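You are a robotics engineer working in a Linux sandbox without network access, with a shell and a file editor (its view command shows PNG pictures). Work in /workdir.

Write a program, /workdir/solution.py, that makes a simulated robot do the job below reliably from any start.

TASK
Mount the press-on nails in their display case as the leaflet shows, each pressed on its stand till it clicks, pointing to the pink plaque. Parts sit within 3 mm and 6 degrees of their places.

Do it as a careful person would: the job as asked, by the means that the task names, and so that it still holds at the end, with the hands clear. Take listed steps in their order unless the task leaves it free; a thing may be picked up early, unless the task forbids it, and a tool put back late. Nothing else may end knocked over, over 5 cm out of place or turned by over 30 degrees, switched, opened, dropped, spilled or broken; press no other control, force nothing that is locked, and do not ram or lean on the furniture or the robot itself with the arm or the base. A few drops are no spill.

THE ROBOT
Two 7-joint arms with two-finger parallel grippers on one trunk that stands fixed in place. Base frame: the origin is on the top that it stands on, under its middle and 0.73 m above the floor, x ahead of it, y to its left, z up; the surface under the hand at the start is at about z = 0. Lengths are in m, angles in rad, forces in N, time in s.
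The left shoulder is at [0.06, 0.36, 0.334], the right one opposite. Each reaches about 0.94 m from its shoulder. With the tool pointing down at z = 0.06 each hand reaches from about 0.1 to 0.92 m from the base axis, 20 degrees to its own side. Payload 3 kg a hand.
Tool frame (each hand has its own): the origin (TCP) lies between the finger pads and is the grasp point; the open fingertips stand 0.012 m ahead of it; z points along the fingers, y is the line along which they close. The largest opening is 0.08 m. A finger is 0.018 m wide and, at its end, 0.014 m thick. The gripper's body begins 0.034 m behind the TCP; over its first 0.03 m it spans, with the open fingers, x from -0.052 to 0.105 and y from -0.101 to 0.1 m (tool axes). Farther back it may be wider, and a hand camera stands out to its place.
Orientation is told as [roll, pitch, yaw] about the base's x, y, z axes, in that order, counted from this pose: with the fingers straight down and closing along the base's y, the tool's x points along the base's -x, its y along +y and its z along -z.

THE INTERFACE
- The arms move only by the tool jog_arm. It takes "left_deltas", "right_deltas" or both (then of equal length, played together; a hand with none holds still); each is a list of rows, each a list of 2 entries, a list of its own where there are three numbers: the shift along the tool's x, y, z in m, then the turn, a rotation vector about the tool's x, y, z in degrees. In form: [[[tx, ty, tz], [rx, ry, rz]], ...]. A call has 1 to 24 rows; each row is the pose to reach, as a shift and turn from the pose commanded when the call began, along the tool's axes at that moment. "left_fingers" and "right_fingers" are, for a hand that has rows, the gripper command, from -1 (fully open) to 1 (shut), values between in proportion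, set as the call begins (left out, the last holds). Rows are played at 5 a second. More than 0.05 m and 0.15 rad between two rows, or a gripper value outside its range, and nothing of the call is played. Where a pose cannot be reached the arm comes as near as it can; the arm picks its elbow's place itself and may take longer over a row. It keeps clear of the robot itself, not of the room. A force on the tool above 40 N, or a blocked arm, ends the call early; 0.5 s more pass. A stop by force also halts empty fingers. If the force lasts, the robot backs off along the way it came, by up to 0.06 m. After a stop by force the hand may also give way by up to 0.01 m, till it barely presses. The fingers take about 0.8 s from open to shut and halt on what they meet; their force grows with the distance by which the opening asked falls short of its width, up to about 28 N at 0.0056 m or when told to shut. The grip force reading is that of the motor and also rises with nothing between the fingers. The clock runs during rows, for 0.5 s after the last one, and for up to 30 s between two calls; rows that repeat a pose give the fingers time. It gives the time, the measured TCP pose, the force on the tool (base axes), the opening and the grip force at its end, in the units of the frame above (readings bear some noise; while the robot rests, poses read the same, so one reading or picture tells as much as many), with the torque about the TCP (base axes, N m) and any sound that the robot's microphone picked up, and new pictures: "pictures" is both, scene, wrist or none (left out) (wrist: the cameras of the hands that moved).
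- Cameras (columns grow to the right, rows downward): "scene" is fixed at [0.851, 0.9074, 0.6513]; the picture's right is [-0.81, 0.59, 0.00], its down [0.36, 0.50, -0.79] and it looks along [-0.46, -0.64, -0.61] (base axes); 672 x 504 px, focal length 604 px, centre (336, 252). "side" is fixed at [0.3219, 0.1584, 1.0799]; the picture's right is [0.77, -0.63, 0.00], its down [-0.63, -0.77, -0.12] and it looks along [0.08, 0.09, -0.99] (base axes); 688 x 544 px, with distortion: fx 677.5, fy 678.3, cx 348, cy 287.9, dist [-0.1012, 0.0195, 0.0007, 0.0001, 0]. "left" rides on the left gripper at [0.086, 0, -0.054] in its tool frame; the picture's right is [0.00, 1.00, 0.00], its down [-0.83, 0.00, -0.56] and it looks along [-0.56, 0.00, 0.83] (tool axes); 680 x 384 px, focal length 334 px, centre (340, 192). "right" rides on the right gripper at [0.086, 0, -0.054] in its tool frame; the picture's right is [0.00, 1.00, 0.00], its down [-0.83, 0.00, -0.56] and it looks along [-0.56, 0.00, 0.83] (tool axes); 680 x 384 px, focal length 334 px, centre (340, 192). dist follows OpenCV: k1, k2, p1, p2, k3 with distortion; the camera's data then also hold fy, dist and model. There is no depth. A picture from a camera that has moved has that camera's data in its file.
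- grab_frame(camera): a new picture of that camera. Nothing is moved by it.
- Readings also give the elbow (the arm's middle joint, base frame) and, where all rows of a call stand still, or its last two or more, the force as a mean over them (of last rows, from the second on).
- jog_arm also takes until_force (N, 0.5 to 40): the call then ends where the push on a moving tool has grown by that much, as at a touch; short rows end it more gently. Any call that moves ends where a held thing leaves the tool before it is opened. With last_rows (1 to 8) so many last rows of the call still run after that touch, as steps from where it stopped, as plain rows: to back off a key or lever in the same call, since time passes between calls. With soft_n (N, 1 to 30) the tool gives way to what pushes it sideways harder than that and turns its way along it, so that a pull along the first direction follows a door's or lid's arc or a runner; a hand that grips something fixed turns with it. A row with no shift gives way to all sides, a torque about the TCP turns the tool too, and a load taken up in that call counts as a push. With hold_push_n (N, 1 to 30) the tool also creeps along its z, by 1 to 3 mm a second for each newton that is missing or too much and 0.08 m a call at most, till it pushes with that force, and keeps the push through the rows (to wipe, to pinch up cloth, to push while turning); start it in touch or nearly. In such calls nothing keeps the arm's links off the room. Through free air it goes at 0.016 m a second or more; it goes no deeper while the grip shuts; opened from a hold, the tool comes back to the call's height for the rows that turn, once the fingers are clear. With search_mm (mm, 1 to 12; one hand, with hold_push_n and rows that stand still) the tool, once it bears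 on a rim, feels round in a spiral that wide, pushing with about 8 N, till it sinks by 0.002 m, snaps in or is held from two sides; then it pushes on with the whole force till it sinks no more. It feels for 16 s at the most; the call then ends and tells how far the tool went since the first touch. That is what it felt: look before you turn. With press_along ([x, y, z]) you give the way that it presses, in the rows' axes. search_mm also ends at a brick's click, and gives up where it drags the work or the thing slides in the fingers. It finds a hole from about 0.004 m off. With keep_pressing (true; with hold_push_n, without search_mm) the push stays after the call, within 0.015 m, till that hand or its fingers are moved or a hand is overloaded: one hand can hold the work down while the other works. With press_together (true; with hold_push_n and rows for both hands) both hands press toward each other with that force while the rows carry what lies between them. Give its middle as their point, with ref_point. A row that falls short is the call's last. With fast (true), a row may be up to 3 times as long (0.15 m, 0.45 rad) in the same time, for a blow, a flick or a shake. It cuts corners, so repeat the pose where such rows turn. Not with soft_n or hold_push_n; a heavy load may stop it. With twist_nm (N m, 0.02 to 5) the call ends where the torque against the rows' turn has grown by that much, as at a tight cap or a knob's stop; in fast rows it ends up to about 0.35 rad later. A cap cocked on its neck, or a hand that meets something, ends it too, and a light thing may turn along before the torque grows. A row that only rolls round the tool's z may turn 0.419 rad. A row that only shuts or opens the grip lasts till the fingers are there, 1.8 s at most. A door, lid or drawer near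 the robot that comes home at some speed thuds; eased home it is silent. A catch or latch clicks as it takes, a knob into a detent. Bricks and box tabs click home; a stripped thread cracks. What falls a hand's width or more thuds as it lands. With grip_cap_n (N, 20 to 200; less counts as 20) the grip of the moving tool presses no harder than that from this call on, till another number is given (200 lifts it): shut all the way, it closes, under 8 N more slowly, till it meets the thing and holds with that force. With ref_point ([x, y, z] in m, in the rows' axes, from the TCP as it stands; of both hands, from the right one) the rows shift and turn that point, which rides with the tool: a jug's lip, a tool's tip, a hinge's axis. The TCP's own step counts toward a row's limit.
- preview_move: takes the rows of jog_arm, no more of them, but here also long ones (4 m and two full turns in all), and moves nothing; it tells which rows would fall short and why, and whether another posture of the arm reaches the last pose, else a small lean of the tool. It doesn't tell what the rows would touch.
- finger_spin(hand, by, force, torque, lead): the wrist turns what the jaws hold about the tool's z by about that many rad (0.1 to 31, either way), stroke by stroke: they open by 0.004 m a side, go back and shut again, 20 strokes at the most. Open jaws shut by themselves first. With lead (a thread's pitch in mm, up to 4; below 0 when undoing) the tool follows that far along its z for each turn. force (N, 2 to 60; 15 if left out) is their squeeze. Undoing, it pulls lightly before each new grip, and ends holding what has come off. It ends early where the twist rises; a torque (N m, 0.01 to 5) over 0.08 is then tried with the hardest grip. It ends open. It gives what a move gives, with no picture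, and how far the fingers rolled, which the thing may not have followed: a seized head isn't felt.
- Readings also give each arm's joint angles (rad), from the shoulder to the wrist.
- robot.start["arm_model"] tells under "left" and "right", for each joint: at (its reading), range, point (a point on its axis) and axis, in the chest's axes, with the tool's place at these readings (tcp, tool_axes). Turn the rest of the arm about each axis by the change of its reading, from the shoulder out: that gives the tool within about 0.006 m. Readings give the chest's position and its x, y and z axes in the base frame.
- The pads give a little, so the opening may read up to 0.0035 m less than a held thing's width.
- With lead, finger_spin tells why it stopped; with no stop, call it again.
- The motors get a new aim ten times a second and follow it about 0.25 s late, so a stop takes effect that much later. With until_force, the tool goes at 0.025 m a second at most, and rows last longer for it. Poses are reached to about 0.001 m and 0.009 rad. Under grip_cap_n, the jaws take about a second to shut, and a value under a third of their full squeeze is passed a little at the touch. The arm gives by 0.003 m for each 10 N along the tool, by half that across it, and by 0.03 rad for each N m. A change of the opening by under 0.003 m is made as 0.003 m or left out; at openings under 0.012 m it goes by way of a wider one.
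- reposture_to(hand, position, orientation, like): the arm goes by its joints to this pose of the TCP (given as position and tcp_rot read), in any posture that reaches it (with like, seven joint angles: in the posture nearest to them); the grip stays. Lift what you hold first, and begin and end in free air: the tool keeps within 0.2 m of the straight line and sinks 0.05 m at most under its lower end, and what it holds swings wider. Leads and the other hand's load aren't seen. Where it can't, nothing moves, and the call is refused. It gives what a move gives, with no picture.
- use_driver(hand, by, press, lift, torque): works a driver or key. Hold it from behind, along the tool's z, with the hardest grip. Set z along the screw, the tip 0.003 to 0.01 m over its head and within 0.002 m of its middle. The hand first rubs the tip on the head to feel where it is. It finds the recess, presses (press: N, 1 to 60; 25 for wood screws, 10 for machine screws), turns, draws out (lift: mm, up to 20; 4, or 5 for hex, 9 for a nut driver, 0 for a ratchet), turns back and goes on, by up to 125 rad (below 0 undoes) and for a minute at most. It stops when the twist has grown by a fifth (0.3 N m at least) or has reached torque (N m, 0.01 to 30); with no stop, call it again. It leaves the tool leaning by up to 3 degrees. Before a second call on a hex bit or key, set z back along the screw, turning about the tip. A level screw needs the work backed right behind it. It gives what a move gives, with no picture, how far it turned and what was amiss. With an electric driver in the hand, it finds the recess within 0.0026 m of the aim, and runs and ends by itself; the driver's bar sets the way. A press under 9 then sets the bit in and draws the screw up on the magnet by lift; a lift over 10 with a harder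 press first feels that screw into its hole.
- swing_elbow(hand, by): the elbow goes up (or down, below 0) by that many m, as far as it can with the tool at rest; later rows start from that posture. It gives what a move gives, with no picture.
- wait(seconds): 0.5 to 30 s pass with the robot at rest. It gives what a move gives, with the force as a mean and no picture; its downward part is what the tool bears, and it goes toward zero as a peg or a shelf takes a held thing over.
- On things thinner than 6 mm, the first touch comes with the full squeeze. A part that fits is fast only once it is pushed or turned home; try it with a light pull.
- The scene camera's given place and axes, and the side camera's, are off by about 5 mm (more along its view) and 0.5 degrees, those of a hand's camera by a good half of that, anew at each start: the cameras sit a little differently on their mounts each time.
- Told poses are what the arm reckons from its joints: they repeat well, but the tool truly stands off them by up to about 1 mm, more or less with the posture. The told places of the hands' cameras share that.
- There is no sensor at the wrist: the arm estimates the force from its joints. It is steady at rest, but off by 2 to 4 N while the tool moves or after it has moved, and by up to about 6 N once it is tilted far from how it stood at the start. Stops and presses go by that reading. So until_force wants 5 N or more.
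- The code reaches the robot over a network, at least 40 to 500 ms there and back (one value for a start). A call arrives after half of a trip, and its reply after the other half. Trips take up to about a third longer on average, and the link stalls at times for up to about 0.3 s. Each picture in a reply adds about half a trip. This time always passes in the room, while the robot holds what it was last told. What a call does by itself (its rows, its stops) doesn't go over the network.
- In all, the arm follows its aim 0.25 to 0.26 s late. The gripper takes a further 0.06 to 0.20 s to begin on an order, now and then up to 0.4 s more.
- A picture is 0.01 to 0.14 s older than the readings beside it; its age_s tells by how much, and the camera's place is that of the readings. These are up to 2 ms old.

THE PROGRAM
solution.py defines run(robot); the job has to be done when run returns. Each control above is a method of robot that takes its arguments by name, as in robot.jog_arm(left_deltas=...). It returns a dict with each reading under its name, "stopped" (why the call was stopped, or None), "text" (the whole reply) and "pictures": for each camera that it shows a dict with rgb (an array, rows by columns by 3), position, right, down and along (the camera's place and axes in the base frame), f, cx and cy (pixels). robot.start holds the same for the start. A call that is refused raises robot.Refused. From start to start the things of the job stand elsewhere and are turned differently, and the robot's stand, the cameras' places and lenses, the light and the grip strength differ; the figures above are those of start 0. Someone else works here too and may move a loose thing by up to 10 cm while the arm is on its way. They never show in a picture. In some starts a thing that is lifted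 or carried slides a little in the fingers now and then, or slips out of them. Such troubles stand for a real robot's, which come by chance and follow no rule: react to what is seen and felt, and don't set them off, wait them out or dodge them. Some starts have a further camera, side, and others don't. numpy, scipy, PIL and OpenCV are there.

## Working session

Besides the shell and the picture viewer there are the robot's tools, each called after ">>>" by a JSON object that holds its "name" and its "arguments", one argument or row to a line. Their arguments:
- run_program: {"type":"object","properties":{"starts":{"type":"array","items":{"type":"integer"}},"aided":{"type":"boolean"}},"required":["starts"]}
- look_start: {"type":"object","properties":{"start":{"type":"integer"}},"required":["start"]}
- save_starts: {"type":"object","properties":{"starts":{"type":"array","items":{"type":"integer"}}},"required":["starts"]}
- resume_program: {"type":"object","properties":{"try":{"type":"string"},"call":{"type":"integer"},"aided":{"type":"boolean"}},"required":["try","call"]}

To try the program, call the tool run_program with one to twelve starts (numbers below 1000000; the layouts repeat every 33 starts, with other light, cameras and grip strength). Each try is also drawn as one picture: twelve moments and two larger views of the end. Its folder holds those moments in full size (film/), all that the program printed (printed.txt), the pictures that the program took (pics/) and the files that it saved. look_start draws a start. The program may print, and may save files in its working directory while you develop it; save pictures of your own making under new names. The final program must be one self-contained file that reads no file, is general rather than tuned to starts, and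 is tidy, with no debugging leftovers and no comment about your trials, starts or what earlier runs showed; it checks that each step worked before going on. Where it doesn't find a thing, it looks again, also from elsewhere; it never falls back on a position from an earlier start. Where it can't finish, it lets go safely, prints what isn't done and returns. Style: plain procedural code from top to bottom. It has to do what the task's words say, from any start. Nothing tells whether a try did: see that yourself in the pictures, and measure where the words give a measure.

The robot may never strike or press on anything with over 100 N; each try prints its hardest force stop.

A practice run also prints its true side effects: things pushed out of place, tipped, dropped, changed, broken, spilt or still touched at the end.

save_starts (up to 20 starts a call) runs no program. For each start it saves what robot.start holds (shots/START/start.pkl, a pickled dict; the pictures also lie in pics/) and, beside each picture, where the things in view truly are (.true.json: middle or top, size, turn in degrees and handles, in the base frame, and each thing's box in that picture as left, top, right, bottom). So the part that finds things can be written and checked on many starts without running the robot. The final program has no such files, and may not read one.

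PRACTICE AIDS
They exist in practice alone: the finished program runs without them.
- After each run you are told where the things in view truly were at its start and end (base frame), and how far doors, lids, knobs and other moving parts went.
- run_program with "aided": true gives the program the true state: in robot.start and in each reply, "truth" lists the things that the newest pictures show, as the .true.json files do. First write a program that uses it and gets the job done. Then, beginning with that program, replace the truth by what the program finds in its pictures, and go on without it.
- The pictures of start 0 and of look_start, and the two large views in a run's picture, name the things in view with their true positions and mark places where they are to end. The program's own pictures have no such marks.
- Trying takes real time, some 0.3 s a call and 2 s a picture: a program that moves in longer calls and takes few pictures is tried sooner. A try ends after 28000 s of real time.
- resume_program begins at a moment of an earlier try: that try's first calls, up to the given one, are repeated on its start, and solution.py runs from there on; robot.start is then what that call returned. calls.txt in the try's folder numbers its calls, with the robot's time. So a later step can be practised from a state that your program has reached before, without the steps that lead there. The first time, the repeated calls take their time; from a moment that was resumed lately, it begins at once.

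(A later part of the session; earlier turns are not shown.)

```bash
cd /workdir && cat src/f_find.py
```

```text
# ---------------------------------------------------------------- finding things

CLOSE_FIT = (10, 6, 4, 3, 2, 2, 2)


def look(hand):
    return make_view(act("grab_frame", camera=hand)["pictures"][hand], hand)


def view_from(hand, target, distance, leans=(0.59, 0.4, 0.2), yaws=np.arange(0, 6.2, math.pi / 6)):
    """Look at a point from the handiest posture; gives a list with that view, or an empty one."""
    held = state["held"]
    planes, options = solids(without(state["things"], held and held["name"])), []
    for yaw in yaws:
        for rank, lean in enumerate(leans):
            tool = at(*target, yaw, lean) @ DOWNWARD @ at(*-placed(CAMERA, (0, 0, distance)))
            if ball_gap([tool], carried_balls(hand), planes) > 0.02:
                options += [(cost + 0.4 * rank + 0.15 * np.linalg.norm(joints - joints_of(hand)), joints)
                            for joints, cost in zip(*usable_postures(hand, tool, planes))]
    if not options:
        return []
    travel(hand, min(options, key=lambda option: option[0])[1])
    return [look(hand)]


def learn_camera(hand):
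    """Look at the fingers at several openings, over the table."""
    for along in (0.65, 0.4, 0.15):
        if hand in state["calibrated"] or state["held"]:
            return
        views = view_from(hand, room_point(along * (1 if hand == state["near"] else 0.6), 0.05), 0.44)
        for opening in (0.012, 0.03):
            set_fingers(hand, opening)
            views.append(look(hand))
        state["mount"][hand] = CAMERA
        if calibrate(hand, views) > 0.4:
            state["calibrated"].add(hand)
        set_fingers(hand, 0.08)


def looking_hand():
    """The hand to look with, its camera ready."""
    hand = state["held"]["hand"] if state["held"] else state["near"]
    learn_camera(hand)
    if not state["held"] and width_of(hand) < 0.07:
        set_fingers(hand, 0.08)
    return hand


def looks_of(name):
    """A thing's shape as it shows close up: the cover's rim, a stand down to its hole, the base with what is in it."""
    if name == "cover":
        return COVER_RIM
    if name in STANDS and name in state["placed"]:
        return [part("gold", rings((0.011, 0.0075)))] + shape_of(name)[1:]
    if name != "base":
        return shape_of(name)
    inside = without(state["placed"], "cover")
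    holes = [hole for index, hole in enumerate(shape_of(name)[3:]) if stand_in(index) is None]
    return shape_of(name)[:3] + holes + [part(tint, placed(place, points)) for other, place in inside.items()
                                         for tint, points, _ in looks_of(other)]


def stand_in(index):
    """The stand that is seated in a hole."""
    return next((name for name, place in state["placed"].items() if name in STANDS and apart(place, seat(index)) < 0.01), None)


def note(name, pose):
    """Take down where a thing is; what is set in the base goes with it."""
    state["things"][name] = pose
    if name == "base":
        state["things"].update({other: pose @ place for other, place in state["placed"].items()})


def play_of(name, pose, shift):
    """How far a resting thing may be from where it is thought to be, as shifts and turns in its own axes."""
    if name in STANDS:
        return [shift, shift, 0.0005, 0, 0, 0] if is_upright(pose) else [0.001, shift, shift, 40 * shift, 0.05, 0]
    if name in NAILS:
        return [shift, shift, 0.0005, 0.003, 0.003, 30 * shift]
    return [shift, shift, 0.0005, 0.002, 0.002, 5 * shift]


def rivals(name, pose):
    """The poses for which this one is easily taken."""
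    if name in NAILS and not is_perched(pose):
        return turned(pose, 2) + turned(pose @ at(pitch=math.pi), 2)
    return turned(pose, 2 if name in ("leaflet", *NAILS) else 1)


def guesses(name, views, middle, radius):
    """The likely poses of a thing near a point, in all the ways in which it may rest."""
    things, fell = state["things"], name in state["last seen"]
    shape = shape_of(name) if name == "cover" else looks_of(name)
    rests = [at(z=ON_RIB if name in NAILS else 0)]
    if name in NAILS and fell:
        rests += [at(z=0.003), at(z=0.071)]
    if name in STANDS and fell:
        rests += [LYING, at(z=0.016) @ LYING]
    found = [(score, pose, rest) for rest in rests for pose, score in search(views, shape, rest, middle, radius, 1 + 2 * fell)]
    log("guesses", name, ["%.2f" % entry[0] for entry in found])
    ground = solids({other: things[other] for other in ("leaflet", "base", "rack", "cover") if other in things})
    poses = [things["base"] @ place_of(name)] if name in NAILS and fell and "base" in things else []
    for score, pose, rest in found:
        if score > max(0.18, 0.7 * max(entry[0] for entry in found)):
            if is_on_rib(pose) and (not fell or "rack" in things and apart(pose, things["rack"]) < 0.085):
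                poses.append(pose)
            if fell and name in NAILS + STANDS:
                floor = floor_under(placed(pose, (0, 0, 0.015 * (name in STANDS))) + (0, 0, 0.04), ground)
                poses.append(at(z=floor + (0.003 if name in NAILS else 0 if is_upright(pose) else LYING[2, 3]) - pose[2, 3]) @ pose)
            elif name not in NAILS:
                poses += turned(pose, 2 if name == "base" else 1)
    return poses


def uncluttered(name, views):
    """The views without the things that could be taken for this one or that hide it."""
    others = ["leaflet"] + (["base"] if name == "cover" else [*STANDS] if name in STANDS else [])
    others += [other for other in NAILS + STANDS if is_held(other)]
    views = hiding(views, *(other for other in others if other != name))
    for view, rib in itertools.product(views, free_ribs(state["things"]) if name == "white" else ()):
        blank_out(view, placed(rib, RIB))
    return views


def shows_pattern(name, view, pose):
    """Only a nail's top side has a pattern; the green one's is a thin stripe, which from afar merely makes it paler."""
    middle = [[x * width_across(name) * np.interp(y, (-0.012, -0.004), (0.05, 0.25)), y, 0.002]
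              for y in np.linspace(-0.012, 0.01, 23) for x in np.linspace(-1, 1, 7)]
    greenness = np.log((view["rgb"][..., 1] + 4) / (view["rgb"][..., 0] + 4))
    plain = greenness if name == "green" else view["tints"][shape_of(name)[0][0]]
    return np.percentile(sample(plain, project(view, placed(pose, middle))[None]), 8) < 0.25


def mistakes(name, pose):
    """How often a thing was thought to be at this place and wasn't."""
    return min(2, sum(other == name and apart(pose, place) < 0.012 for other, place in state["mistaken"]))


def doubt(name):
    """A thing doesn't seem to be where it was thought to be."""
    if name in NAILS and is_on_rib(state["things"][name]):
        forget("rack")
    elif has_fallen(name):
        state["mistaken"].append((name, state["things"][name]))
    forget(name)


def best_fit(name, views, shape, poses, shift, reaches):
    """Fit a thing from several poses and their rivals; gives the best agreement and its pose."""
    fits = [fit(views, shape, guess, play_of(name, guess, shift), reaches) for pose in poses for guess in rivals(name, pose)]
    log("fits", name, ["%.2f" % agreement(views, shape, pose) for pose in fits])
    fits = sorted(((agreement(views, shape, pose) - 0.1 * mistakes(name, pose), pose) for pose in fits), key=lambda entry: -entry[0])
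    if not fits:
        return 0, None
    share, best = fits[0]
    if name in NAILS and not is_perched(best):
        face_up = all(shows_pattern(name, view, best) for view in views)
        best = next((pose for _, pose in fits if (pose[2, 2] > 0) == face_up and apart(pose, best) < 0.01), best)
    return share, best


def find(name, views, middle, radius):
    """Look for a thing near a point in views from above."""
    views = uncluttered(name, views)
    if name in STANDS and name not in state["last seen"]:
        views = hiding(views, "rack")
    least = 0.08 if name == "cover" else 0.2
    if name == "white" and name in state["last seen"]:
        views, least = hiding(views, "base"), 0.35
    shift, reaches = (0.03, (60, 40, 40, 25, 25, 12, 8, 5, 3)) if name == "leaflet" else (0.006, (12, 8, 5, 3, 3))
    shape = shape_of(name) if name == "cover" else looks_of(name)
    share, pose = best_fit(name, views, shape, guesses(name, views, middle, radius), shift, reaches)
    if share > least:
        note(name, pose)
        before = state["last seen"].get(name, pose)
        state["home"][name] = pose @ inverse(before) @ state["home"].get(name, before)
        log("found", name, error=(name, pose))


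def missing():
    return [name for name in ("leaflet", "base", "rack", "cover", *STANDS, *NAILS) if name not in state["things"]]


def survey(hand, offset):
    """Look over the whole table for the things whose places aren't known."""
    things, views = state["things"], []
    for along, inward in ((0.68, -0.07), (0.68, 0.18), (0.4, 0.18), (0.12, 0.18), (0.12, -0.07), (0.4, -0.07)):
        views += view_from(hand, room_point(along + offset[0], inward + offset[1]), 0.44)
    if "leaflet" not in things:
        facing = math.atan2(state["inward"][1], state["inward"][0]) + np.array([0, -0.3, 0.3])
        views += view_from(hand, room_point(0.45 + offset[0], 0.42, 0.1), 0.5, (0, -0.2, 0.2), facing)
    for name in missing():
        if name == "leaflet":
            find(name, views, room_point(0.45, 0.45), 0.25)
        elif name not in NAILS or name in state["last seen"]:
            find(name, views, room_point(0.42, 0.08), 0.56)
        elif "rack" in things:
            find(name, views, things["rack"][:3, 3], 0.09)


def find_nearby(name):
    """Look for a thing round the place where it was last seen."""
    middle = state["last seen"][name][:3, 3] * (1, 1, 0)
    views = views_round(middle, 0.3)
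    if views:
        find(name, views, middle, 0.2)


def find_missing():
    """Look for what isn't known, at last everywhere and from other sides; a small thing that has strayed gets a second look."""
    things, lost = state["things"], [name for name in missing() if name in state["last seen"]]
    for name in lost:
        find_nearby(name)
    for offset in ((0, 0), (0.1, -0.07), (-0.1, 0.05)):
        if missing():
            survey(looking_hand(), offset)
    for name in lost:
        if name in things and has_fallen(name) and apart(things[name], state["last seen"][name]) > 0.06:
            forget(name)
            find_nearby(name)
            if name not in things:
                state["mistaken"].append((name, state["last seen"][name]))
    if missing():
        raise Trouble("can't find the " + ", ".join(missing()))


def confirm(name, views):
    """Fit a thing anew to one close view or two; raises Trouble if it isn't there."""
    if not views:
        raise Trouble(f"there is no way to look at the {name}")
    views, guess, shape = uncluttered(name, views), state["things"][name], looks_of(name)
    shift, reaches = 0.004 / len(views), (20, 12, 8, 5, 3, 3, 2, 2, 2)[2 * len(views) - 2:]
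    share, pose = best_fit(name, views, shape, [guess], shift, reaches)
    if name == "base" and len(views) == 1:
        rival_share, rival = best_fit(name, views, shape, [guess @ at(PITCH), guess @ at(-PITCH)], shift, reaches)
        pose = rival if rival_share > share + 0.12 else pose
    share = agreement(views[-1:], shape[2:] if name == "cover" and len(views) > 1 else shape, pose)
    log("confirm", name, "agreement %.2f" % share, "moved", between(guess, pose), error=(name, pose))
    if share < (0.15 if is_held("cover") or "cover" in state["placed"] or name in NAILS + STANDS and name in state["last seen"] else 0.28):
        doubt(name)
        raise Trouble(f"the {name} isn't where it was")
    note(name, pose)
    return pose


def sits_askew(name, view, guess, level_share):
    """Whether the held nail fits the picture better when it is tilted about its edges."""
    edge = at(0, 0.002, -0.003)
    shape = [part(tint, placed(inverse(edge), points)) for tint, points, _ in shape_of(name)]
    fits = [fit([view], shape, guess @ edge @ at(pitch=pitch, roll=roll), [0.0003, 0.001, 0.001, 0.15, 0.15, 0.05], CLOSE_FIT)
            for pitch, roll in ((0, 0), (0.3, 0), (-0.3, 0), (0, 0.3), (0, -0.3))]
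    shares = [agreement([view], shape, pose) for pose in fits]
    tilt = np.linalg.norm(between(guess, fits[np.argmax(shares)])[3:5])
    log("askew?", "%.2f tilt %.2f width change %.2f" % (max(shares), tilt, 1000 * (view["width"] - state["held"]["width"])))
    return max(shares) > max(level_share + 0.04, 0.38) and tilt > 0.2


def check_hold(view):
    """See how the held thing sits between the fingers, where it may have slid or swung unless it is held by its ends."""
    held, view = state["held"], dict(view, open=view["open nearby"])
    name, guess = held["name"], view["tool"] @ inverse(held["as taken"])
    if by_ends(name, held["hold"]):
        return
    play = ([0.0003, 0.0002, 0.003, 0.005, 0.005, 0] if name in STANDS else
            [0.003, 0.0003, 0.003, 0.002, 0.05, 0.005] if name == "cover" else [0.0003, 0.0008, 0.002, 0.02, 0.01, 0.05])
    fits = [fit([view], looks_of(name), at(z=-sunk) @ guess, play, CLOSE_FIT) for sunk in (0, 0.005, 0.01, 0.015)]
    shares = [agreement([view], looks_of(name), pose) for pose in fits]
    pose = fits[np.argmax(shares - 0.03 * np.arange(4))]
    log("in hand", name, "agreement %.2f %.2f" % (shares[0], max(shares[1:])), "moved", between(guess, pose), error=(name, pose))
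    changed = abs(view["width"] - held["width"]) > 0.00045
    if name in NAILS and state["askew"][name] < 2 and (sits_askew(name, view, guess, max(shares)) or changed):
        state["askew"][name] += 1
        held["tries"] = 0
        raise Trouble(f"the {name} nail sits askew in the fingers")
    if max(shares) > 0.25 and (name == "cover" or pose[2, 3] < guess[2, 3] + 0.0012):
        held["hold"] = inverse(pose) @ view["tool"]
        state["things"][name] = pose
    elif name == "cover":
        raise Trouble("the cover has shifted in the fingers")


def views_round(point, distance):
    """Two views of a point from above, from different sides."""
    hand = looking_hand()
    return [view for side in (1, -1) for view in view_from(hand, point + side * 0.2 * distance * state["along"], distance)]


def views_across(point, distance):
    """Slanting views of a point over the base from its front and its back, in which the nails stand out against the table."""
    hand, yaw = looking_hand(), yaw_of(state["things"]["base"])
    views = [view for side in (1, -1) for view in
             view_from(hand, point, distance, (-0.2, 0, 0.2), yaw + side * math.pi / 2 + np.array([0, 0.4, -0.4, 0.8, -0.8]))]
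    return views or views_round(point, distance)


def fit_placed(name, views):
    """How clearly the pictures show a part near where it was set, its pose, and whether that is its place."""
    expected, shape = state["things"][name], shape_of(name) if name == "cover" else looks_of(name)
    spin = 0.3 if name in NAILS else 0 if name in STANDS else 0.1
    pose = fit(views, shape, expected, [0.003, 0.003, 0.0003, 0.005, 0.005, spin], CLOSE_FIT)
    share, off = agreement(views, shape, pose), between(expected, pose)
    log("placed", name, "agreement %.2f" % share, off, error=(name, expected))
    straight = abs(off[5]) < min(0.1, 0.05 + 0.015 * state["turns"][name] + (name not in state["clicked"]))
    return share, pose, share > (0.1 if name == "cover" else 0.22) and np.linalg.norm(off[:2]) < 0.003 and straight


def check_placed(name, views):
    """Make sure that a part sits in its place; in case of doubt, look again from close by."""
    first = fit_placed(name, views)
    if first[2]:
        return
    views = (views_across if name in NAILS else views_round)(state["things"][name][:3, 3], 0.2)
    confirm("base", views)
    second = fit_placed(name, views)
    if not second[2]:
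        forget(name)
        share, pose, _ = max(first, second, key=lambda found: found[0])
        if share > (0.22 if name in state["clicked"] else 0.4):
            note(name, pose)
        raise Trouble(f"the {name} isn't in its place")


def inspect_base():
    """Make sure that everything that was set in the base is still there."""
    views = views_round(placed(state["things"]["base"], (0, 0, 0.03)), 0.26)
    confirm("base", views)
    for index, nail in enumerate(NAILS):
        if stand_in(index):
            check_placed(nail if nail in state["placed"] else stand_in(index), views)
    state["inspected"] = True
```

```bash
cd /workdir && cat src/d_move.py; cat dev/tr.sh dev/ev.sh dev/ln.sh; cat dev/exp_drop.py
```

```text
# ---------------------------------------------------------------- moving

def act(control, **arguments):
    """Call a control and keep track of the readings and of what is in the hand."""
    reply = getattr(state["robot"], control)(**arguments)
    state["reading"].update(reply)
    if "snap" in str(reply.get("heard")):
        state["clicked"].update(name for name in NAILS if name in state["placed"] or is_held(name))
    held = state["held"]
    if held:
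        state["things"][held["name"]] = tool_of(held["hand"]) @ inverse(held["hold"])
        width = width_of(held["hand"])
        if width < held["asked"] + 0.0005 or "left the tool" in (reply.get("stopped") or ""):
            state["held"] = None
            state["aim"][held["hand"]] = tool_of(held["hand"])
            forget(held["name"])
            raise Trouble(f"the {held['name']} slipped out of the fingers")
        if abs(width - held["width"]) > 0.0015:
            held["tries"] = 0
    return reply


def is_held(name):
    return bool(state["held"]) and state["held"]["name"] == name


def forget(name):
    """A thing is no longer where it was."""
    if name in state["things"]:
        state["last seen"][name] = state["things"].pop(name)
    state["placed"].pop(name, None)
    state["inspected"] = False


def bumped():
    """Something was in the way, so the cover, the one tall thing that is loose, may have been moved."""
    if not is_held("cover") and "cover" not in state["placed"]:
        forget("cover")


def carried_balls(hand):
    """Balls that fill the fingers and what they hold, in the tool's axes."""
    balls, held = finger_balls(width_of(hand)), state["held"]
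    if not held or held["hand"] != hand:
        return balls
    low, high = points_of(held["name"]).min(0), points_of(held["name"]).max(0)
    middles = (low + high) / 2 + np.outer(np.linspace(-0.4, 0.4, 5), (high[0] - low[0], 0, 0))
    return np.vstack([balls, np.insert(placed(inverse(held["hold"]), middles), 3, math.hypot(*(high - low)[1:]) / 2, 1)])


def route(hand, goal):
    """Postures that lead to the goal clear of everything, by straight joint moves."""
    start, rng, held = joints_of(hand), state["rng"], state["held"]
    planes, carried = solids(without(state["things"], held and held["name"])), carried_balls(hand)

    def spare(joints):
        tips, axes = link_frames(hand, joints)[6]
        load = distance_to(planes, tips[:, None] + carried[:, :3] @ axes.swapaxes(1, 2)) - carried[:, 3]
        room = np.minimum(room_gap(hand, joints, planes), load.min(1))
        return np.minimum(own_gap(hand, joints, joints_of(OTHER[hand])) - 0.02, room - 0.025)

    ends = np.array([start, goal])
    tight = np.minimum(spare(ends), 0) - 0.002
    edge = min(TABLE_EDGE + 0.08, *link_frames(hand, ends)[6][0] @ state["inward"]) - 0.01 if held else -9

    def is_clear(a, b):
        joints = np.linspace(a, b, int(np.abs(b - a).max() / 0.04) + 2)
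        needed = np.minimum((tight + 0.04 * np.abs(joints[:, None] - ends).max(-1)).min(1), 0)
        tips = link_frames(hand, joints)[6][0]
        astray = np.linalg.norm(tips - np.linspace(tips[0], tips[-1], len(tips)), axis=1).max()
        return (astray < 0.17 and tips[:, 2].min() > tips[[0, -1], 2].min() - 0.035
                and (tips @ state["inward"]).min() > edge and (spare(joints) >= needed).all())

    if is_clear(start, goal):
        return [goal]
    for spread in (0.15, 0.3, 0.6, 1.0):
        via = start + rng.uniform(-0.2, 1.2, (1500, 1)).clip(0, 1) * (goal - start) + rng.normal(0, spread, (1500, 7))
        via[::2, [2, 4]] *= 0.3
        via[::2, 5] = math.pi - via[::2, 1] - via[::2, 3]
        via = via[((via > LOW + 0.05) & (via < HIGH - 0.05)).all(1)]
        nodes = np.vstack([ends, via[(spare(via) > 0.005) & (link_frames(hand, via)[6][0][:, 2] > 0.11)][:90]])
        tips, axes = link_frames(hand, nodes)[6]
        cost = np.linalg.norm(nodes[:, None] - nodes, axis=-1) + 2 + axes[:, 2, 2] + 3 * tips[:, 2]
        checked = set()
        for _ in range(400):
            before = dijkstra(cost, indices=0, return_predecessors=True)[1]
            if before[1] < 0:
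                break
            chain = [1]
            while chain[0]:
                chain.insert(0, before[chain[0]])
            for a, b in zip(chain, chain[1:]):
                if (a, b) not in checked and not is_clear(nodes[a], nodes[b]):
                    cost[a, b] = cost[b, a] = 0
                    break
                checked.add((a, b))
            else:
                return list(nodes[chain[1:]])
    state["failed"].append((hand, pose_from(*link_frames(hand, goal)[6])))
    raise Trouble(f"there is no clear way for the {hand} arm")


def travel(hand, goal):
    """Take the arm through free air into a posture, once the other arm is folded away."""
    other = OTHER[hand]
    if np.abs(joints_of(other) - rest_posture(other)).max() > 0.3:
        follow_route(other, rest_posture(other))
    follow_route(hand, goal)


def follow_route(hand, goal):
    """A leg that the robot refuses is gone in halves."""
    legs = route(hand, goal)
    while legs:
        tool = pose_from(*link_frames(hand, legs[0])[6])
        try:
            reply = act("reposture_to", hand=hand, position=tool[:3, 3].tolist(), like=legs[0].tolist(),
                        orientation=Rotation.from_matrix((tool @ DOWNWARD)[:3, :3]).as_euler("xyz").tolist())
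        except state["robot"].Refused:
            if np.abs(legs[0] - joints_of(hand)).max() > 0.4 and len(legs) < 12:
                legs.insert(0, (legs[0] + joints_of(hand)) / 2)
            else:
                move(hand, tool)
                legs.pop(0)
            continue
        state["aim"][hand] = tool_of(hand) if reply["stopped"] else tool
        if reply["stopped"]:
            bumped()
            raise Trouble(f"the {hand} arm was stopped on its way: {reply['stopped']}")
        legs.pop(0)


def jog(hand, *poses, step=0.02, opening=None, **options):
    """Lead the tool straight through some poses and let it come to rest, or stop where the options say."""
    aim = state["aim"][hand]
    rows = []
    for start, end in zip((aim,) + poses, poses):
        change = between(start, end)
        count = int(max(np.linalg.norm(change[:3]) / step, np.linalg.norm(change[3:]) / 0.1)) + 1
        rows += [between(aim, start @ nudge(change * (row + 1) / count)) for row in range(count)]
    rows = [[row[:3].tolist(), np.degrees(row[3:]).tolist()] for row in rows + rows[-1:]]
    if opening is not None:
        options[hand + "_fingers"] = float(np.clip(1 - opening / 0.04, -1, 1))
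    reply = act("jog_arm", **{hand + "_deltas": rows}, **options)
    state["aim"][hand] = tool_of(hand) if reply["stopped"] or "out of reach" in reply["text"] else poses[-1]
    return reply


def move(hand, *poses, **options):
    """Jog through free air, and make sure of getting there."""
    reply = jog(hand, *poses, **options)
    if difference(tool_of(hand), poses[-1]) > 0.004:
        state["failed"].append((hand, poses[-1]))
        if reply["stopped"]:
            bumped()
        raise Trouble(f"the {hand} hand fell short: {reply['stopped'] or 'out of reach'}")


def touch_down(hand, depth, force=6):
    """Sink slowly till the tool meets something, by this depth at most; tells whether it did."""
    goal = at(z=-depth) @ state["aim"][hand]
    reply = jog(hand, goal, step=max(0.0015, depth / 22), until_force=force)
    if "out of reach" in reply["text"] and not reply["stopped"] and difference(tool_of(hand), goal) > 0.007:
        state["failed"].append((hand, goal))
        raise Trouble(f"the {hand} hand can't get low enough")
    return bool(reply["stopped"])


def set_fingers(hand, opening):
    jog(hand, state["aim"][hand], opening=opening)


def rise(hand, height):
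    """Go straight up till the tool is at least this high."""
    if tool_of(hand)[2, 3] < height - 0.005:
        jog(hand, at(z=height - state["aim"][hand][2, 3]) @ state["aim"][hand])


def home_in(hand, pose, along, across):
    """The joints stick, so go up and come down again till the tool is this close to a pose, along the fingers and across."""
    for _ in range(6):
        off = between(tool_of(hand), pose)
        if abs(off[1]) < across and math.hypot(off[0], off[2] / 2) < along:
            return
        aim = state["aim"][hand] @ nudge(0.8 * off)
        move(hand, at(z=0.006) @ aim, aim, step=0.003)
#!/bin/bash
# tr.sh run start... : troubles, repeated ones folded
r=$1; shift
for s in "$@"; do echo "== $s"; grep -n "TROUBLE" runs/${r}_start$s/log.txt | sed -E 's/# TROUBLE //; s/stopped in row [0-9]+ \((left|right) hand\): the force on the tool/F/; s/stand in hole/hole/' | cut -c1-${W:-80} | awk -F: '{k=$0; sub(/^[0-9]+:/,"",k); if(k==p){n++}else{if(NR>1)printf "%s%s | ",q,(n>1?" x"n:""); q=$0;p=k;n=1}} END{if(NR)print q,(n>1?" x"n:"")}' | cut -c1-${M:-900}; done
#!/bin/bash
# ev.sh run from to : events between two log lines
grep -n -E "^# (plan|make|found|hand over|meeting|TROUBLE|carry cost inf|after grip${X:+|$X})" runs/$1/log.txt | awk -F: -v a=$2 -v b=$3 '$1>=a && $1<=b' | sed -E 's/:# / /; s/after grip \[[^]]*\]/grip/; s/true tilt/T/; s/agreement //; s/ mm / /; s/ deg//' | cut -c1-${W:-110} | head -${4:-30}
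#!/bin/bash
# ln.sh run from to : compact log lines
sed -n "$2,$3p" runs/$1/log.txt | grep -v -E "^# (fits|guesses)${V:+|$V}" | sed -E "s/'(left|right)_//g; s/jog_arm/jog/; s/reposture_to/rep/; s/; the commanded pose.*//; s/, /,/g; s/'like': \[[^]]*\]//; s/'position': \[[^]]*\],//; s/ w ([0-9.]+) \[[^]]*\]/ w \1/; s/'?deltas': //; s/,\[[^]]*\]\]\)/)/; s/ -> [0-9.]+//; s/agreement //; s/true tilt/T/; s/ mm / /; s/ deg//; s/stopped in row [0-9]+ \([a-z ]*\): the force on the tool/F/; s/changed by as much as was asked//; s/'until_force'/uf/; s/ \[\]$//" | cut -c1-${W:-150}

# ---- development only: the program itself lets parts fall, to practise picking them up again
P_NAIL,P_STAND=.4,.15
_carry=carry; _dropped=set(); _skip=set(); _rng=[]
def carry(goals):
    held=state['held']; n,hand=held['name'],held['hand']
    if not _rng: _rng.append(np.random.default_rng(int(1e6*sum(state['robot'].start['pictures']['scene']['position']))%99991))
    rng=_rng[0]
    if n not in _dropped and n!='cover':
        _dropped.add(n)
        if rng.random()<(P_NAIL if n in NAILS else P_STAND):
            u=rng.random(); aim=state['aim'][hand]; log('DROP',n,'%.2f'%u)
            if u<.25: jog(hand,at(*rng.normal(0,.004,2),-rng.uniform(0,.07))@aim)
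            elif u<.75:
                d=(goals[0]-aim)[:2,3]*rng.uniform(.1,.6); d*=min(1,.15/np.linalg.norm(d))
                j,c=usable_postures(hand,at(*d,.03)@aim,solids(without(state['things'],n)))
                if len(j): travel(hand,j[(c+np.abs(j-joints_of(hand)).max(1)).argmin()])
            else: _carry(goals); jog(hand,at(*rng.normal(0,.006,2),-rng.uniform(0,.06))@state['aim'][hand])
            state['held']=None; set_fingers(hand,width_of(hand)+.01); forget(n)
            raise Trouble(f'the {n} slipped out (test)')
    return _carry(goals)
_steps=steps_left; _missing=missing; _back=back_off; _count=collections.Counter()
def steps_left(): return [s for s in _steps() if s[1][0] not in _skip]
def missing(): return [n for n in _missing() if n not in _skip]
def back_off():
    if steps_left():
        n=steps_left()[0][1][0]; _count[n]+=1+3*(n not in state['things'] and _count[n]>2)*0
        if n in NAILS and not state['held'] and (_count[n]>22 or state['setbacks']>6): _skip.add(n); print('@skipped',n); log('TROUBLE skipped',n)
    _back()
```

```bash
cd /workdir && W=70 M=1300 dev/tr.sh 047 430 434 441 435 448 442 446
```

```text
== 430
501:blue nail the blue slipped out (test) | 535:blue nail the right hand fell short: F changed by as much as was a x2 | 605:blue nail the left hand fell short: F changed by as much as was as | 819:white nail the white slipped out (test) | 1018:purple nail the purple isn't in its place | 1101:purple nail the fingers didn't get the purple | 1267:purple nail the white isn't in its place | 1348:purple nail the purple slipped out of the fingers | 1380:purple nail the purple isn't where it was | 1429:purple nail the purple slipped out of the fingers | 1463:skipped purple | 1476:purple nail the left hand fell short: F changed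 by as much as was | 1505:green nail the green isn't where it was | 1611:green nail the green slipped out (test) 
== 434
339:red nail the red slipped out (test) | 642:purple nail the purple slipped out (test) | 671:purple nail the red isn't in its place | 725:purple nail the white isn't in its place | 1018:purple nail the purple isn't in its place | 1086:green nail the green slipped out (test) | 1177:green nail the right hand fell short: F changed by as much as was | 1221:green nail the fingers didn't get the green | 1260:green nail the right hand fell short: F changed by as much as was x2 | 1350:green nail the fingers didn't get the green x2 | 1431:skipped green 
== 441
129:hole 2 the stand 1 slipped out (test) | 554:white nail the white slipped out (test) | 594:white nail the left hand fell short: F changed by as much as was a x3 | 792:white nail the white isn't in its place | 854:purple nail the purple slipped out (test) | 937:purple nail the purple isn't where it was x6 | 1188:skipped purple | 1209:green nail the green isn't where it was | 1254:green nail the right hand fell short: F changed by as much as was | 1294:green nail the green slipped out of the fingers | 1329:green nail the right hand fell short: F changed by as much as was x4 | 1473:skipped green | 1584:cover the cover doesn't go in 
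== 435
163:hole 2 the stand 1 slipped out (test) | 182:hole 2 the stand 1 is out of reach x4 | 277:hole 2 the left hand fell short: F changed by as much as was asked x3 | 387:hole 2 the right hand fell short: F changed by as much as was aske  x15
== 448
165:hole 2 the stand 2 slipped out (test) | 211:hole 2 the stand 2 slipped out of the fingers x2 | 391:hole 4 the stand 4 slipped out (test) | 412:hole 4 the stand 4 is out of reach x4 | 505:hole 4 the stand 2 slipped out of the fingers | 605:hole 4 the left hand fell short: F changed by as much as was asked x6 | 828:hole 4 the right hand fell short: F changed by as much as was aske | 838:hole 4 the place for the stand 2 is out of reach | 900:hole 4 the right hand fell short: F changed by as much as was aske x3 | 1010:hole 4 the left hand fell short: F changed by as much as was aske x3 | 1119:hole 4 the right hand fell short: F changed by as much as was ask  x2
== 442
418:blue nail the blue slipped out (test) | 453:blue nail the right hand fell short: F changed by as much as was a | 555:blue nail the blue isn't where it was | 656:blue nail the blue isn't in its place | 818:purple nail the purple slipped out (test) | 828:purple nail can't find the purple | 858:purple nail the purple is out of reach x5 | 1000:skipped purple 
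== 446
632:green nail the green slipped out (test) | 685:green nail can't find the green  x4
```

```bash
cd /workdir && cat dev/dbg.py dev/rv.py dev/pv.py | cut -c1-260
```

```text
# ---- development only
import pickle, time, traceback
TRUE={'nail display base':'base','clear cover':'cover','leaflet':'leaflet','nail drying block':'rack'}
def short(t): return TRUE.get(t['name']) or (t['name'].split()[0] if 'tip' in t['name'] else 'stand' if t['name']=='nail stand' else t['name'])
class Logged:
    def __init__(s,r): s.r=r; s.start=r.start; s.Refused=r.Refused; s.n=0; s.pic=0; s.f=open('log.txt','w'); s.truth=r.start.get('truth') or []; s.views=[]
    def __getattr__(s,name):
        def f(**kw):
            s.n+=1
            a={k:((len(v),np.round(v[-1],4).tolist()) if k.endswith('deltas') else np.round(v,3).tolist() if isinstance(v,(list,float)) else v) for k,v in kw.items() if k not in('hand','orientation')}
            try: r=getattr(s.r,name)(**kw)
            except s.Refused as e:
                print(s.n,name,a,'REFUSED',e,file=s.f,flush=True); raise
            h='left' if 'left' in str(kw) else 'right'
            extra=[l for l in r['text'].split('\n') if not l.startswith(('left_','left e','left j','right_','right e','right j','chest','time','stops so'))]
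            if name=='grab_frame':
                s.pic+=1; print(s.n,'picture',s.pic,h,file=s.f,flush=True)
                if 'truth' in r: s.truth=r['truth']+[t for t in s.truth if t['name'] not in [u['name'] for u in r['truth']]]
                s.views.append(dict(n=s.n,hand=h,reading={k:v for k,v in state['reading'].items() if k not in('pictures','text','truth')},truth=r.get('truth'),**{k:pickle.loads(pickle.dumps(state[k])) for k in state if k not in ('robot','reading','rng')}))
                pickle.dump(s.views,open('views.pkl','wb'))
            else: print(s.n,name,h[0],a,'->',r.get('time'),r.get(h+'_position'),r.get(h+'_tcp_rot'),'F',r.get(h+'_wrist_force'),'w',r.get(h+'_width'),r.get(h+'_joint angles'),[e[:200] for e in extra],file=s.f,flush=True)
            return r
        return f
def fmt(a): return '[%.1f %.1f %.1f mm %.1f %.1f %.1f deg]'%(*a[:3]*1000,*np.degrees(a[3:])) if isinstance(a,np.ndarray) and a.shape==(6,) else np.round(a,4) if isinstance(a,(float,np.ndarray)) else a
def log(*a,error=None):
    a=[fmt(x) for x in a]
    if error and getattr(state['robot'],'truth',None):
        name,pose=error; pts=placed(pose,points_of(name)); c=pose[:3,3] if name in NAILS else placed(pose,(points_of(name).min(0)+points_of(name).max(0))/2)
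        ts=[t for t in state['robot'].truth if short(t)==name.split()[0]]
        if ts:
            t=min(ts,key=lambda t:np.linalg.norm(c-t['centre'])); d=1000*(c-t['centre'])
            a.append('| err %.1f %.1f %.1f yaw %.0f tilt %.0f true tilt %s'%(*d,0 if name in STANDS else math.degrees(wrap(yaw_of(pose)-math.radians(t['yaw']))),math.degrees(math.acos(min(pose[2,2],1))),t.get('tilt')))
    print('#',*a,file=state['robot'].f,flush=True)
_run=run
import builtins; _print=builtins.print
_said=[]
def print(*a,**k):
    if 'file' in k: _print(*a,**k)
    elif str(a[0]).startswith(('Not done','calls','Trace','@')) and _said.count(a)<2: _said.append(a); _print(*a,**k)
def run(robot):
    t=time.time(); c=time.process_time(); r=Logged(robot)
    try: _run(r)
    except Exception: print(traceback.format_exc()[-700:]); print(traceback.format_exc(),file=r.f,flush=True)
    print('calls',r.n,'pics',r.pic,'real %.0f cpu %.0f'%(time.time()-t,time.process_time()-c))
# replay of logged views
from off import *
import os
def log(*a,**k): pass
class Run:
    def __init__(s,name):
        s.d='/workdir/runs/'+name; s.recs=pickle.load(open(s.d+'/views.pkl','rb'))
        s.files=sorted((f for f in glob.glob(s.d+'/pics/*.png') if '/000_' not in f),key=lambda f:int(f.split('/')[-1].split('_')[0])); s.log=open(s.d+'/log.txt').read().split('\n')
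        s.after={}; k=None
        for l in s.log:
            m=re.match(r'\d+ picture (\d+)',l)
            if m: k=int(m[1])-1; s.after[k]=[]
            elif l.startswith('#') and k is not None: s.after[k].append(l[2:])
    def load(s,k):
        r=s.recs[k]; setup([r]); state.update(pickle.loads(pickle.dumps({x:r[x] for x in ('things','placed','held','mount','table tint','reading')}))); state['last seen']={}
        return r
    def view(s,k):
        r=s.load(k); v=make_view(load_pic(s.files[k]),r['hand']); v['hand']=r['hand']; v['truth']=r['truth']; return v
    def where(s,pat): return [k for k,a in s.after.items() if any(re.search(pat,l) for l in a)]
def runs(pat): return [Run(os.path.basename(d)) for d in sorted(glob.glob('/workdir/runs/'+pat)) if os.path.exists(d+'/views.pkl')]
def short(t): return TRUE.get(t['name']) or (t['name'].split()[0] if 'tip' in t['name'] else 'stand' if t['name']=='nail stand' else t['name'])
def truth_of(v,name,pose):
    c=pose[:3,3] if name in NAILS else placed(pose,(points_of(name).min(0)+points_of(name).max(0))/2)
    ts=[t for t in v['truth'] or [] if short(t)==name.split()[0]]
    if not ts: return None,None
    t=min(ts,key=lambda t:np.linalg.norm(c-t['centre'])); return t,1000*(c-t['centre'])
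def in_tool(v,e):
    t=v['tool']; x=t[:2,0]/np.linalg.norm(t[:2,0]); return np.array([e[:2]@x,e[:2]@t[:2,1],e[2]])
# pv.py run k... : crops around the hand of logged pictures (k = picture number as in the log)
from rv import *
r=Run(sys.argv[1]); ims=[]; Z=float(os.environ.get('Z',1.5)); B=[int(x) for x in os.environ.get('B','190,110,300,240').split(',')]
for k in map(int,sys.argv[2:]):
    v=r.view(k-1); th=state['things']; items=[(looks_of(n),th[n]) for n in th if n in os.environ.get('N','').split(',')]
    ims.append(draw(v,items,B,Z))
    if os.environ.get('T'): ims.append(cv2.resize(tint_pic(v)[B[1]:B[1]+B[3],B[0]:B[0]+B[2]],None,fx=Z,fy=Z))
n=int(os.environ.get('C',3)); ims+=[0*ims[0]]*(-len(ims)%n)
cv2.imwrite('/tmp/v.png',np.vstack([np.hstack(ims[i:i+n]) for i in range(0,len(ims),n)]))
```

```bash
cd /workdir && W=190 dev/ln.sh 047_start434 1150 1225 | head -70
```

```text
# placed stand 1 0.72 [-0.1 0.0 0.0 -0.0 0.0 0.0] | err 0.4 0.1 0.7 yaw 0 tilt 0 T 0
# make way green inf None
# plan green right cost 6.5 lean -0.00
626 rep l {} [0.1923,0.8381,0.2891] [-0.005,0.003,0.506] F [0.5,0.0,-1.0] w 0.0796
627 rep r {} [0.0907,0.1555,0.1127] [0.0,-0.002,-2.498] F [0.9,-0.8,-0.5] w 0.0
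628 jog r {(2,[[0.0,0.0,0.0]),fingers': 0.08} [0.0909,0.1554,0.1128] [0.0,-0.002,-2.499] F [0.9,-0.7,-0.7] w 0.0369
629 picture 148 right
# confirm green 0.47 moved [-3.1 0.2 -0.0 -180.0 2.1 -0.0] | err -3.0 -1.6 -0.4 yaw 1 tilt 0 T 180
630 jog r {(2,[[0.0,0.0,-0.0073])} [0.0918,0.1559,0.1203] [0.0,-0.002,-2.499] F [-0.2,-1.5,-0.3] w 0.0369
# make way green inf green
# plan green right cost 9.9 lean 0.30
631 rep r {} [0.2576,0.0731,0.1272] [0.017,0.101,3.026] F [0.0,-1.4,-1.3] w 0.0369
632 rep r {} [0.0869,0.1519,0.1154] [0.0,0.297,0.668] F [0.4,-2.6,-1.0] w 0.0369
633 jog r {(2,[[0.0,0.0,0.0]),fingers': -0.05} [0.087,0.152,0.1154] [0.0,0.297,0.67] F [0.7,-2.7,-1.1] w 0.0421
634 picture 149 right
# confirm green 0.81 moved [3.4 0.1 0.0 180.0 -2.0 0.0] | err -0.4 0.6 -0.4 yaw -0 tilt 180 T 180
# make way green inf None
# plan drag green right cost 3.1 lean -0.00
635 rep r {} [0.0914,0.1558,0.1184] [0.0,0.002,1.576] F [1.3,-3.2,-1.9] w 0.0421
636 jog r {(2,[[0.0,0.0,0.0]),fingers': -0.25} [0.0913,0.1559,0.1184] [0.0,0.002,1.574] F [1.0,-2.9,-1.8] w 0.0499
637 picture 150 right
# confirm green 0.77 moved [-0.4 0.3 0.0 0.0 -0.0 1.1] | err -0.5 0.1 -0.4 yaw -1 tilt 180 T 180
638 jog r {(2,[[0.0,0.0,0.0]),fingers': 1.0} [0.0913,0.1559,0.1183] [0.0,0.002,1.574] F [1.2,-3.0,-1.9] w 0.0
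639 jog r {(7,[[0.0005,0.0001,0.082]),uf: 12} [0.0919,0.1551,0.044] [0.0,0.002,1.574] F [-0.3,-12.9,21.0] w 0.0 ["F 
# TROUBLE green nail the right hand fell short: F 
640 jog r {(5,[[0.0002,0.0,-0.076])} [0.0918,0.1547,0.1194] [0.0,0.002,1.574] F [-0.7,-2.2,-2.5] w 0.0
641 rep r {} [0.3244,-0.3199,0.3307] [0.002,0.007,0.751] F [0.4,-0.2,-1.2] w 0.0
642 rep l {} [0.5321,0.2214,0.2068] [0.0,0.59,-1.046] F [0.6,0.1,0.3] w 0.0796
643 picture 151 left
644 rep l {} [0.4466,0.1367,0.2072] [0.002,0.588,-1.046] F [1.4,0.0,-1.9] w 0.0796
645 picture 152 left
# found cover | err -0.7 1.3 -0.3 yaw 180 tilt 0 T 0
646 rep l {} [0.3721,0.3305,0.1973] [-0.002,0.585,-0.525] F [0.3,0.4,-0.4] w 0.0796
647 picture 153 left
648 rep l {} [0.2982,0.2558,0.1964] [0.004,0.588,-0.522] F [1.0,-0.5,-1.4] w 0.0796
649 picture 154 left
# confirm base 0.72 moved [-0.3 -0.3 0.2 -0.0 0.0 0.1] | err -0.3 -0.4 6.7 yaw 0 tilt 0 T 0
# placed red 0.68 [0.3 0.6 0.0 0.0 -0.0 -2.2] | err 0.6 -1.0 0.5 yaw 1 tilt 0 T 0
# placed blue 0.74 [0.1 -0.1 0.1 -0.0 -0.0 0.3] | err -0.5 -0.5 0.3 yaw -2 tilt 0 T 0
# placed white 0.22 [0.1 0.2 0.1 0.0 -0.0 -1.6] | err 0.4 -0.9 0.2 yaw 1 tilt 0 T 0
650 rep l {} [0.3505,0.3109,0.1624] [0.0,-0.202,3.108] F [0.6,-0.8,-1.2] w 0.0796
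651 picture 155 left
# confirm base 0.71 moved [0.6 0.1 -0.4 -0.0 -0.0 -0.1] | err -0.1 0.2 6.3 yaw 0 tilt 0 T 0
# placed white 0.57 [0.1 0.7 0.0 0.0 0.0 2.1] | err 0.5 -0.4 -0.2 yaw 1 tilt 0 T 0
# placed purple 0.56 [-0.0 0.4 0.1 -0.0 0.0 -0.2] | err -0.5 0.1 -0.4 yaw -1 tilt 0 T 0
# placed stand 1 0.74 [-1.0 -0.1 0.0 0.0 -0.0 -0.0] | err 0.7 0.3 0.5 yaw 0 tilt 0 T 0
# make way green inf None
# plan green right cost 6.5 lean -0.00
652 rep l {} [0.1924,0.8383,0.2892] [-0.009,0.007,0.501] F [0.4,-1.7,-1.9] w 0.0796
653 rep r {} [0.091,0.1554,0.1127] [0.0,0.004,0.625] F [-1.1,-2.2,-2.2] w 0.0
654 jog r {(2,[[0.0,0.0,0.0]),fingers': 0.08} [0.0913,0.1553,0.1128] [0.0,0.004,0.623] F [-1.1,-2.0,-2.2] w 0.0369
655 picture 156 right
# confirm green 0.78 moved [0.1 0.1 0.0 0.0 0.0 0.3] | err -0.4 0.1 -0.4 yaw -1 tilt 180 T 180
656 jog r {(5,[[-0.0001,-0.0001,0.07]),uf: 12} [0.0913,0.1549,0.0423] [0.0,0.004,0.625] F [0.1,-0.7,0.6] w 0.0369
657 picture 157 right
# confirm green 0.73 moved [-0.1 0.2 -0.2 0.0 0.0 0.4] | err -0.4 -0.0 -0.1 yaw -2 tilt 180 T 180
658 jog r {(5,[[0.0001,-0.0002,0.0198]),uf: 12} [0.0915,0.1551,0.0227] [0.0,0.003,0.616] F [0.2,-1.8,0.5] w 0.0369
# before grip [-0.0 -0.1 -0.3 -0.0 -0.2 0.1]
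659 jog r {(2,[[0.0,0.0,0.0]),fingers': 0.36} [0.0915,0.1549,0.0229] [0.0,0.003,0.616] F [-0.8,-1.9,1.1] w 0.0239 ['F passed its limit at 40 N (the readings are from after the stop)
# after grip [-0.2 0.1 -0.1 -0.0 -0.2 0.1] 0.0239 asked 0.0256 rough
660 jog r {(2,[[0.0,0.0,0.0]),fingers': 0.08} [0.0915,0.1549,0.0228] [0.0,0.003,0.616] F [-0.7,-1.5,0.3] w 0.0369
# TROUBLE green nail the fingers didn't get the green
661 jog r {(6,[[0.0003,0.0,-0.0971])} [0.0914,0.1541,0.1199] [0.0,0.003,0.616] F [0.4,-2.1,-1.9] w 0.0369
662 rep r {} [0.3243,-0.3203,0.3309] [0.004,0.007,0.751] F [-1.3,0.7,-1.4] w 0.0369
663 rep l {} [0.3023,0.6324,0.1374] [-0.087,0.316,0.195] F [0.2,-0.1,-0.7] w 0.0796
664 rep l {} [0.1542,0.1631,0.2069] [0.0,0.59,-1.047] F [1.4,-0.6,-1.2] w 0.0796
```

```bash
cd /workdir/dev && N=green,rack B=0,0,680,384 Z=1 C=2 python3 pv.py 047_start434 148 150 156 157
```

```text
(no output)
```

View /tmp/v.png

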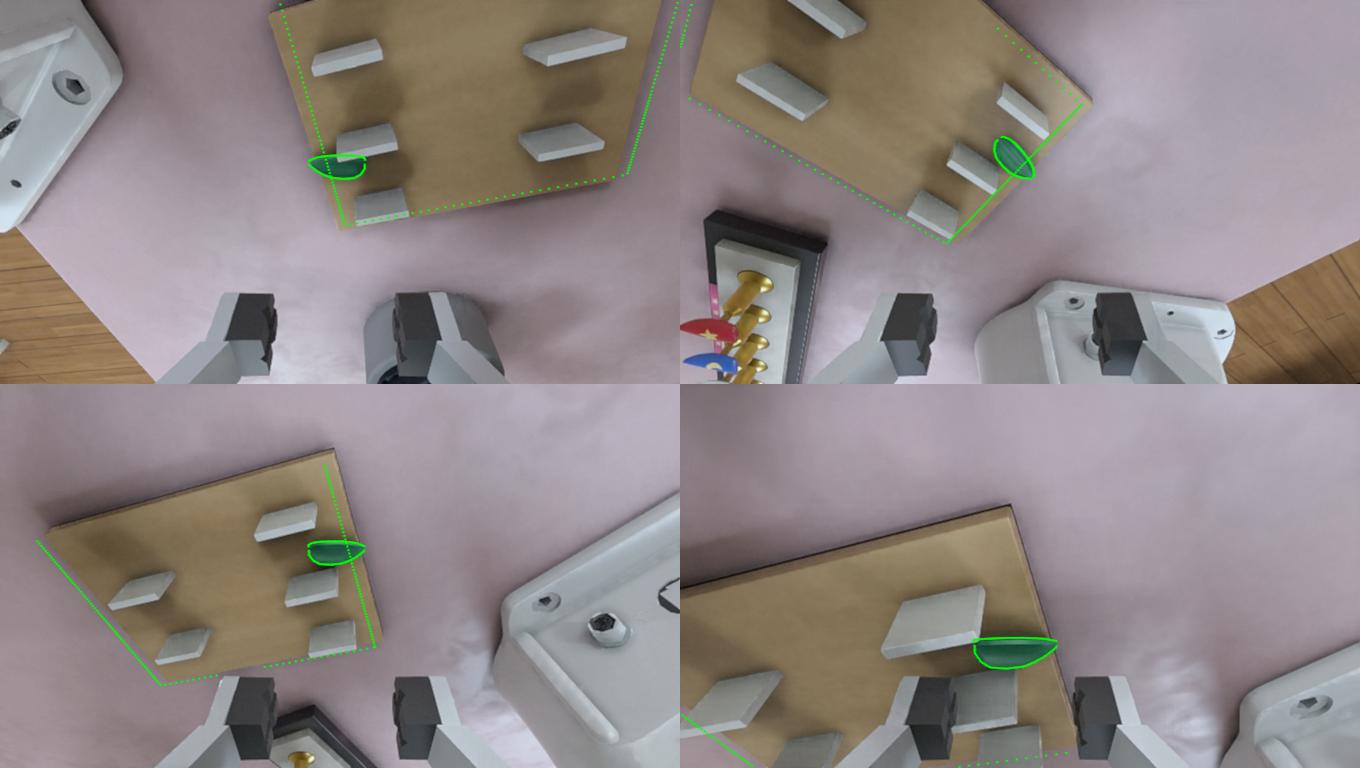

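```bash
cd /workdir/dev && cat drops.py | cut -c1-250; python3 drops.py 2>&1 | tail -70 | cut -c1-170
```

```text
# drops.py pattern : when things slipped and how they came to lie
from rv import *
for r in runs(sys.argv[1]):
    r.load(0); state['free ribs']=[]
    for i,l in enumerate(r.log):
        m=re.search(r'the (stand|\w+)( \d)? slipped out',l)
        if not m: continue
        c=next(x for x in r.log[i::-1] if re.match(r'\d+ ',x)); n=int(c.split()[0]); z=re.search(r'-> \S+ \[(\S+), (\S+), (\S+)\]',c)
        since=next(j for j in range(i) if 'after grip' in r.log[i-j] or 'hand over' in r.log[i-j])
        recs=[x for x in r.recs if x['n']>n][:6]; out=None
        for rec in recs:
            th=rec['things']; ts=[t for t in rec['truth'] or [] if short(t)==m[1]]
            ts=[t for t in ts if all(np.linalg.norm(th[s][:2,3]-t['centre'][:2])>.02 for s in STANDS if s in th and m[1]=='stand' and s!='stand'+m[2])]
            if ts:
                t=ts[0]; c3=np.array(t['centre']); near=[(round(1000*float(distance_to(solids({'leaflet':at(9),k:th[k]})[6:7],c3*(1,1,0)))),k) for k in ('rack','base','cover') if k in th]
                out=(round(c3[2],3),t.get('tilt'),min(near),'r%.2f'%np.linalg.norm(c3[:2])); break
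        print(r.d.split('/')[-1].replace('start',''),m[1],c.split()[1][:3],'+%d'%since,z and z[3][:5],out)
Traceback (most recent call last):
  File "/workdir/dev/drops.py", line 3, in <module>
    for r in runs(sys.argv[1]):
                  ~~~~~~~~^^^
IndexError: list index out of range
```

```bash
cd /workdir/dev && for p in '037*' '038*' '039*' '044*' '045*'; do python3 drops.py "$p" 2>&1 | cut -c1-100; done | head -70
```

```text
037_13 purple jog +3 0.101 (np.float64(0.003), 1, (174, 'base'), 'r0.31')
038_15 stand rep +6 0.116 (np.float64(0.007), 103, (15, 'cover'), 'r0.36')
038_15 stand jog +3 0.114 (np.float64(0.007), 103, (37, 'rack'), 'r0.59')
038_15 white rep +5 0.135 (np.float64(0.003), 180, (18, 'cover'), 'r0.53')
038_4 stand rep +6 0.114 (np.float64(0.023), 0, (18, 'cover'), 'r0.54')
038_4 stand jog +7 0.094 (np.float64(0.007), 103, (215, 'cover'), 'r0.45')
038_5 red rep +5 0.147 (np.float64(0.338), 50, (356, 'rack'), 'r0.46')
038_7 stand rep +68 0.122 (np.float64(0.007), 103, (72, 'cover'), 'r0.44')
038_8 stand jog +3 0.114 (np.float64(0.007), 103, (35, 'base'), 'r0.36')
038_8 stand jog +13 0.037 (np.float64(0.007), 103, (61, 'rack'), 'r0.62')
038_8 stand jog +7 0.043 (np.float64(0.007), 103, (104, 'cover'), 'r0.41')
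038_8 stand jog +3 0.105 (np.float64(0.007), 103, (166, 'cover'), 'r0.34')
038_8 red rep +5 0.132 (np.float64(0.013), 180, (-10, 'rack'), 'r0.64')
038_8 purple rep +42 0.137 (np.float64(0.003), 180, (129, 'base'), 'r0.41')
038_8 purple jog +34 0.119 (np.float64(0.316), 160, (163, 'cover'), 'r0.45')
038_9 green jog +2 0.016 (np.float64(0.003), 180, (54, 'base'), 'r0.45')
039_17 purple jog +92 0.064 (np.float64(-0.727), 180, (945, 'rack'), 'r1.31')
039_18 red rep +29 0.124 (np.float64(0.003), 180, (85, 'base'), 'r0.30')
039_18 blue rep +45 0.151 (np.float64(0.003), 180, (140, 'base'), 'r0.42')
039_18 white jog +3 0.102 (np.float64(0.003), 180, (73, 'base'), 'r0.29')
039_20 red rep +6 0.097 (np.float64(0.013), 180, (-8, 'rack'), 'r0.17')
039_22 stand rep +5 0.117 (np.float64(0.023), 0, (34, 'base'), 'r0.23')
039_22 stand rep +6 0.125 (np.float64(0.007), 103, (74, 'base'), 'r0.47')
039_22 red jog +2 0.043 (np.float64(0.02), 52, (-10, 'rack'), 'r0.63')
039_25 red rep +5 0.133 (np.float64(0.003), 1, (21, 'cover'), 'r0.38')
039_26 blue jog +52 0.059 (np.float64(0.328), 68, (374, 'base'), 'r0.45')
044_345 stand jog +3 0.114 (np.float64(0.007), 103, (68, 'cover'), 'r0.25')
045_363 stand rep +6 0.129 (np.float64(0.007), 103, (83, 'cover'), 'r0.70')
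045_363 green rep +5 0.110 (np.float64(0.003), 180, (55, 'rack'), 'r0.29')
045_363 green rep +18 0.116 (np.float64(0.003), 180, (247, 'rack'), 'r0.37')
045_365 stand rep +6 0.125 (np.float64(0.007), 103, (55, 'cover'), 'r0.25')
045_378 stand jog +3 0.102 (np.float64(0.007), 103, (112, 'base'), 'r0.43')
045_378 stand jog +2 0.029 (np.float64(0.007), 103, (123, 'cover'), 'r0.28')
045_378 stand jog +3 0.099 (np.float64(0.007), 103, (184, 'cover'), 'r0.22')
045_378 stand rep +7 0.127 (np.float64(0.028), 81, (-8, 'base'), 'r0.49')
045_378 red rep +12 0.179 (np.float64(0.003), 180, (126, 'base'), 'r0.53')
045_383 stand jog +4 0.120 (np.float64(0.023), 0, (47, 'base'), 'r0.57')
045_389 green rep +6 0.149 (np.float64(0.003), 180, (46, 'base'), 'r0.39')
045_389 green rep +7 0.100 (np.float64(0.003), 180, (54, 'base'), 'r0.40')
```

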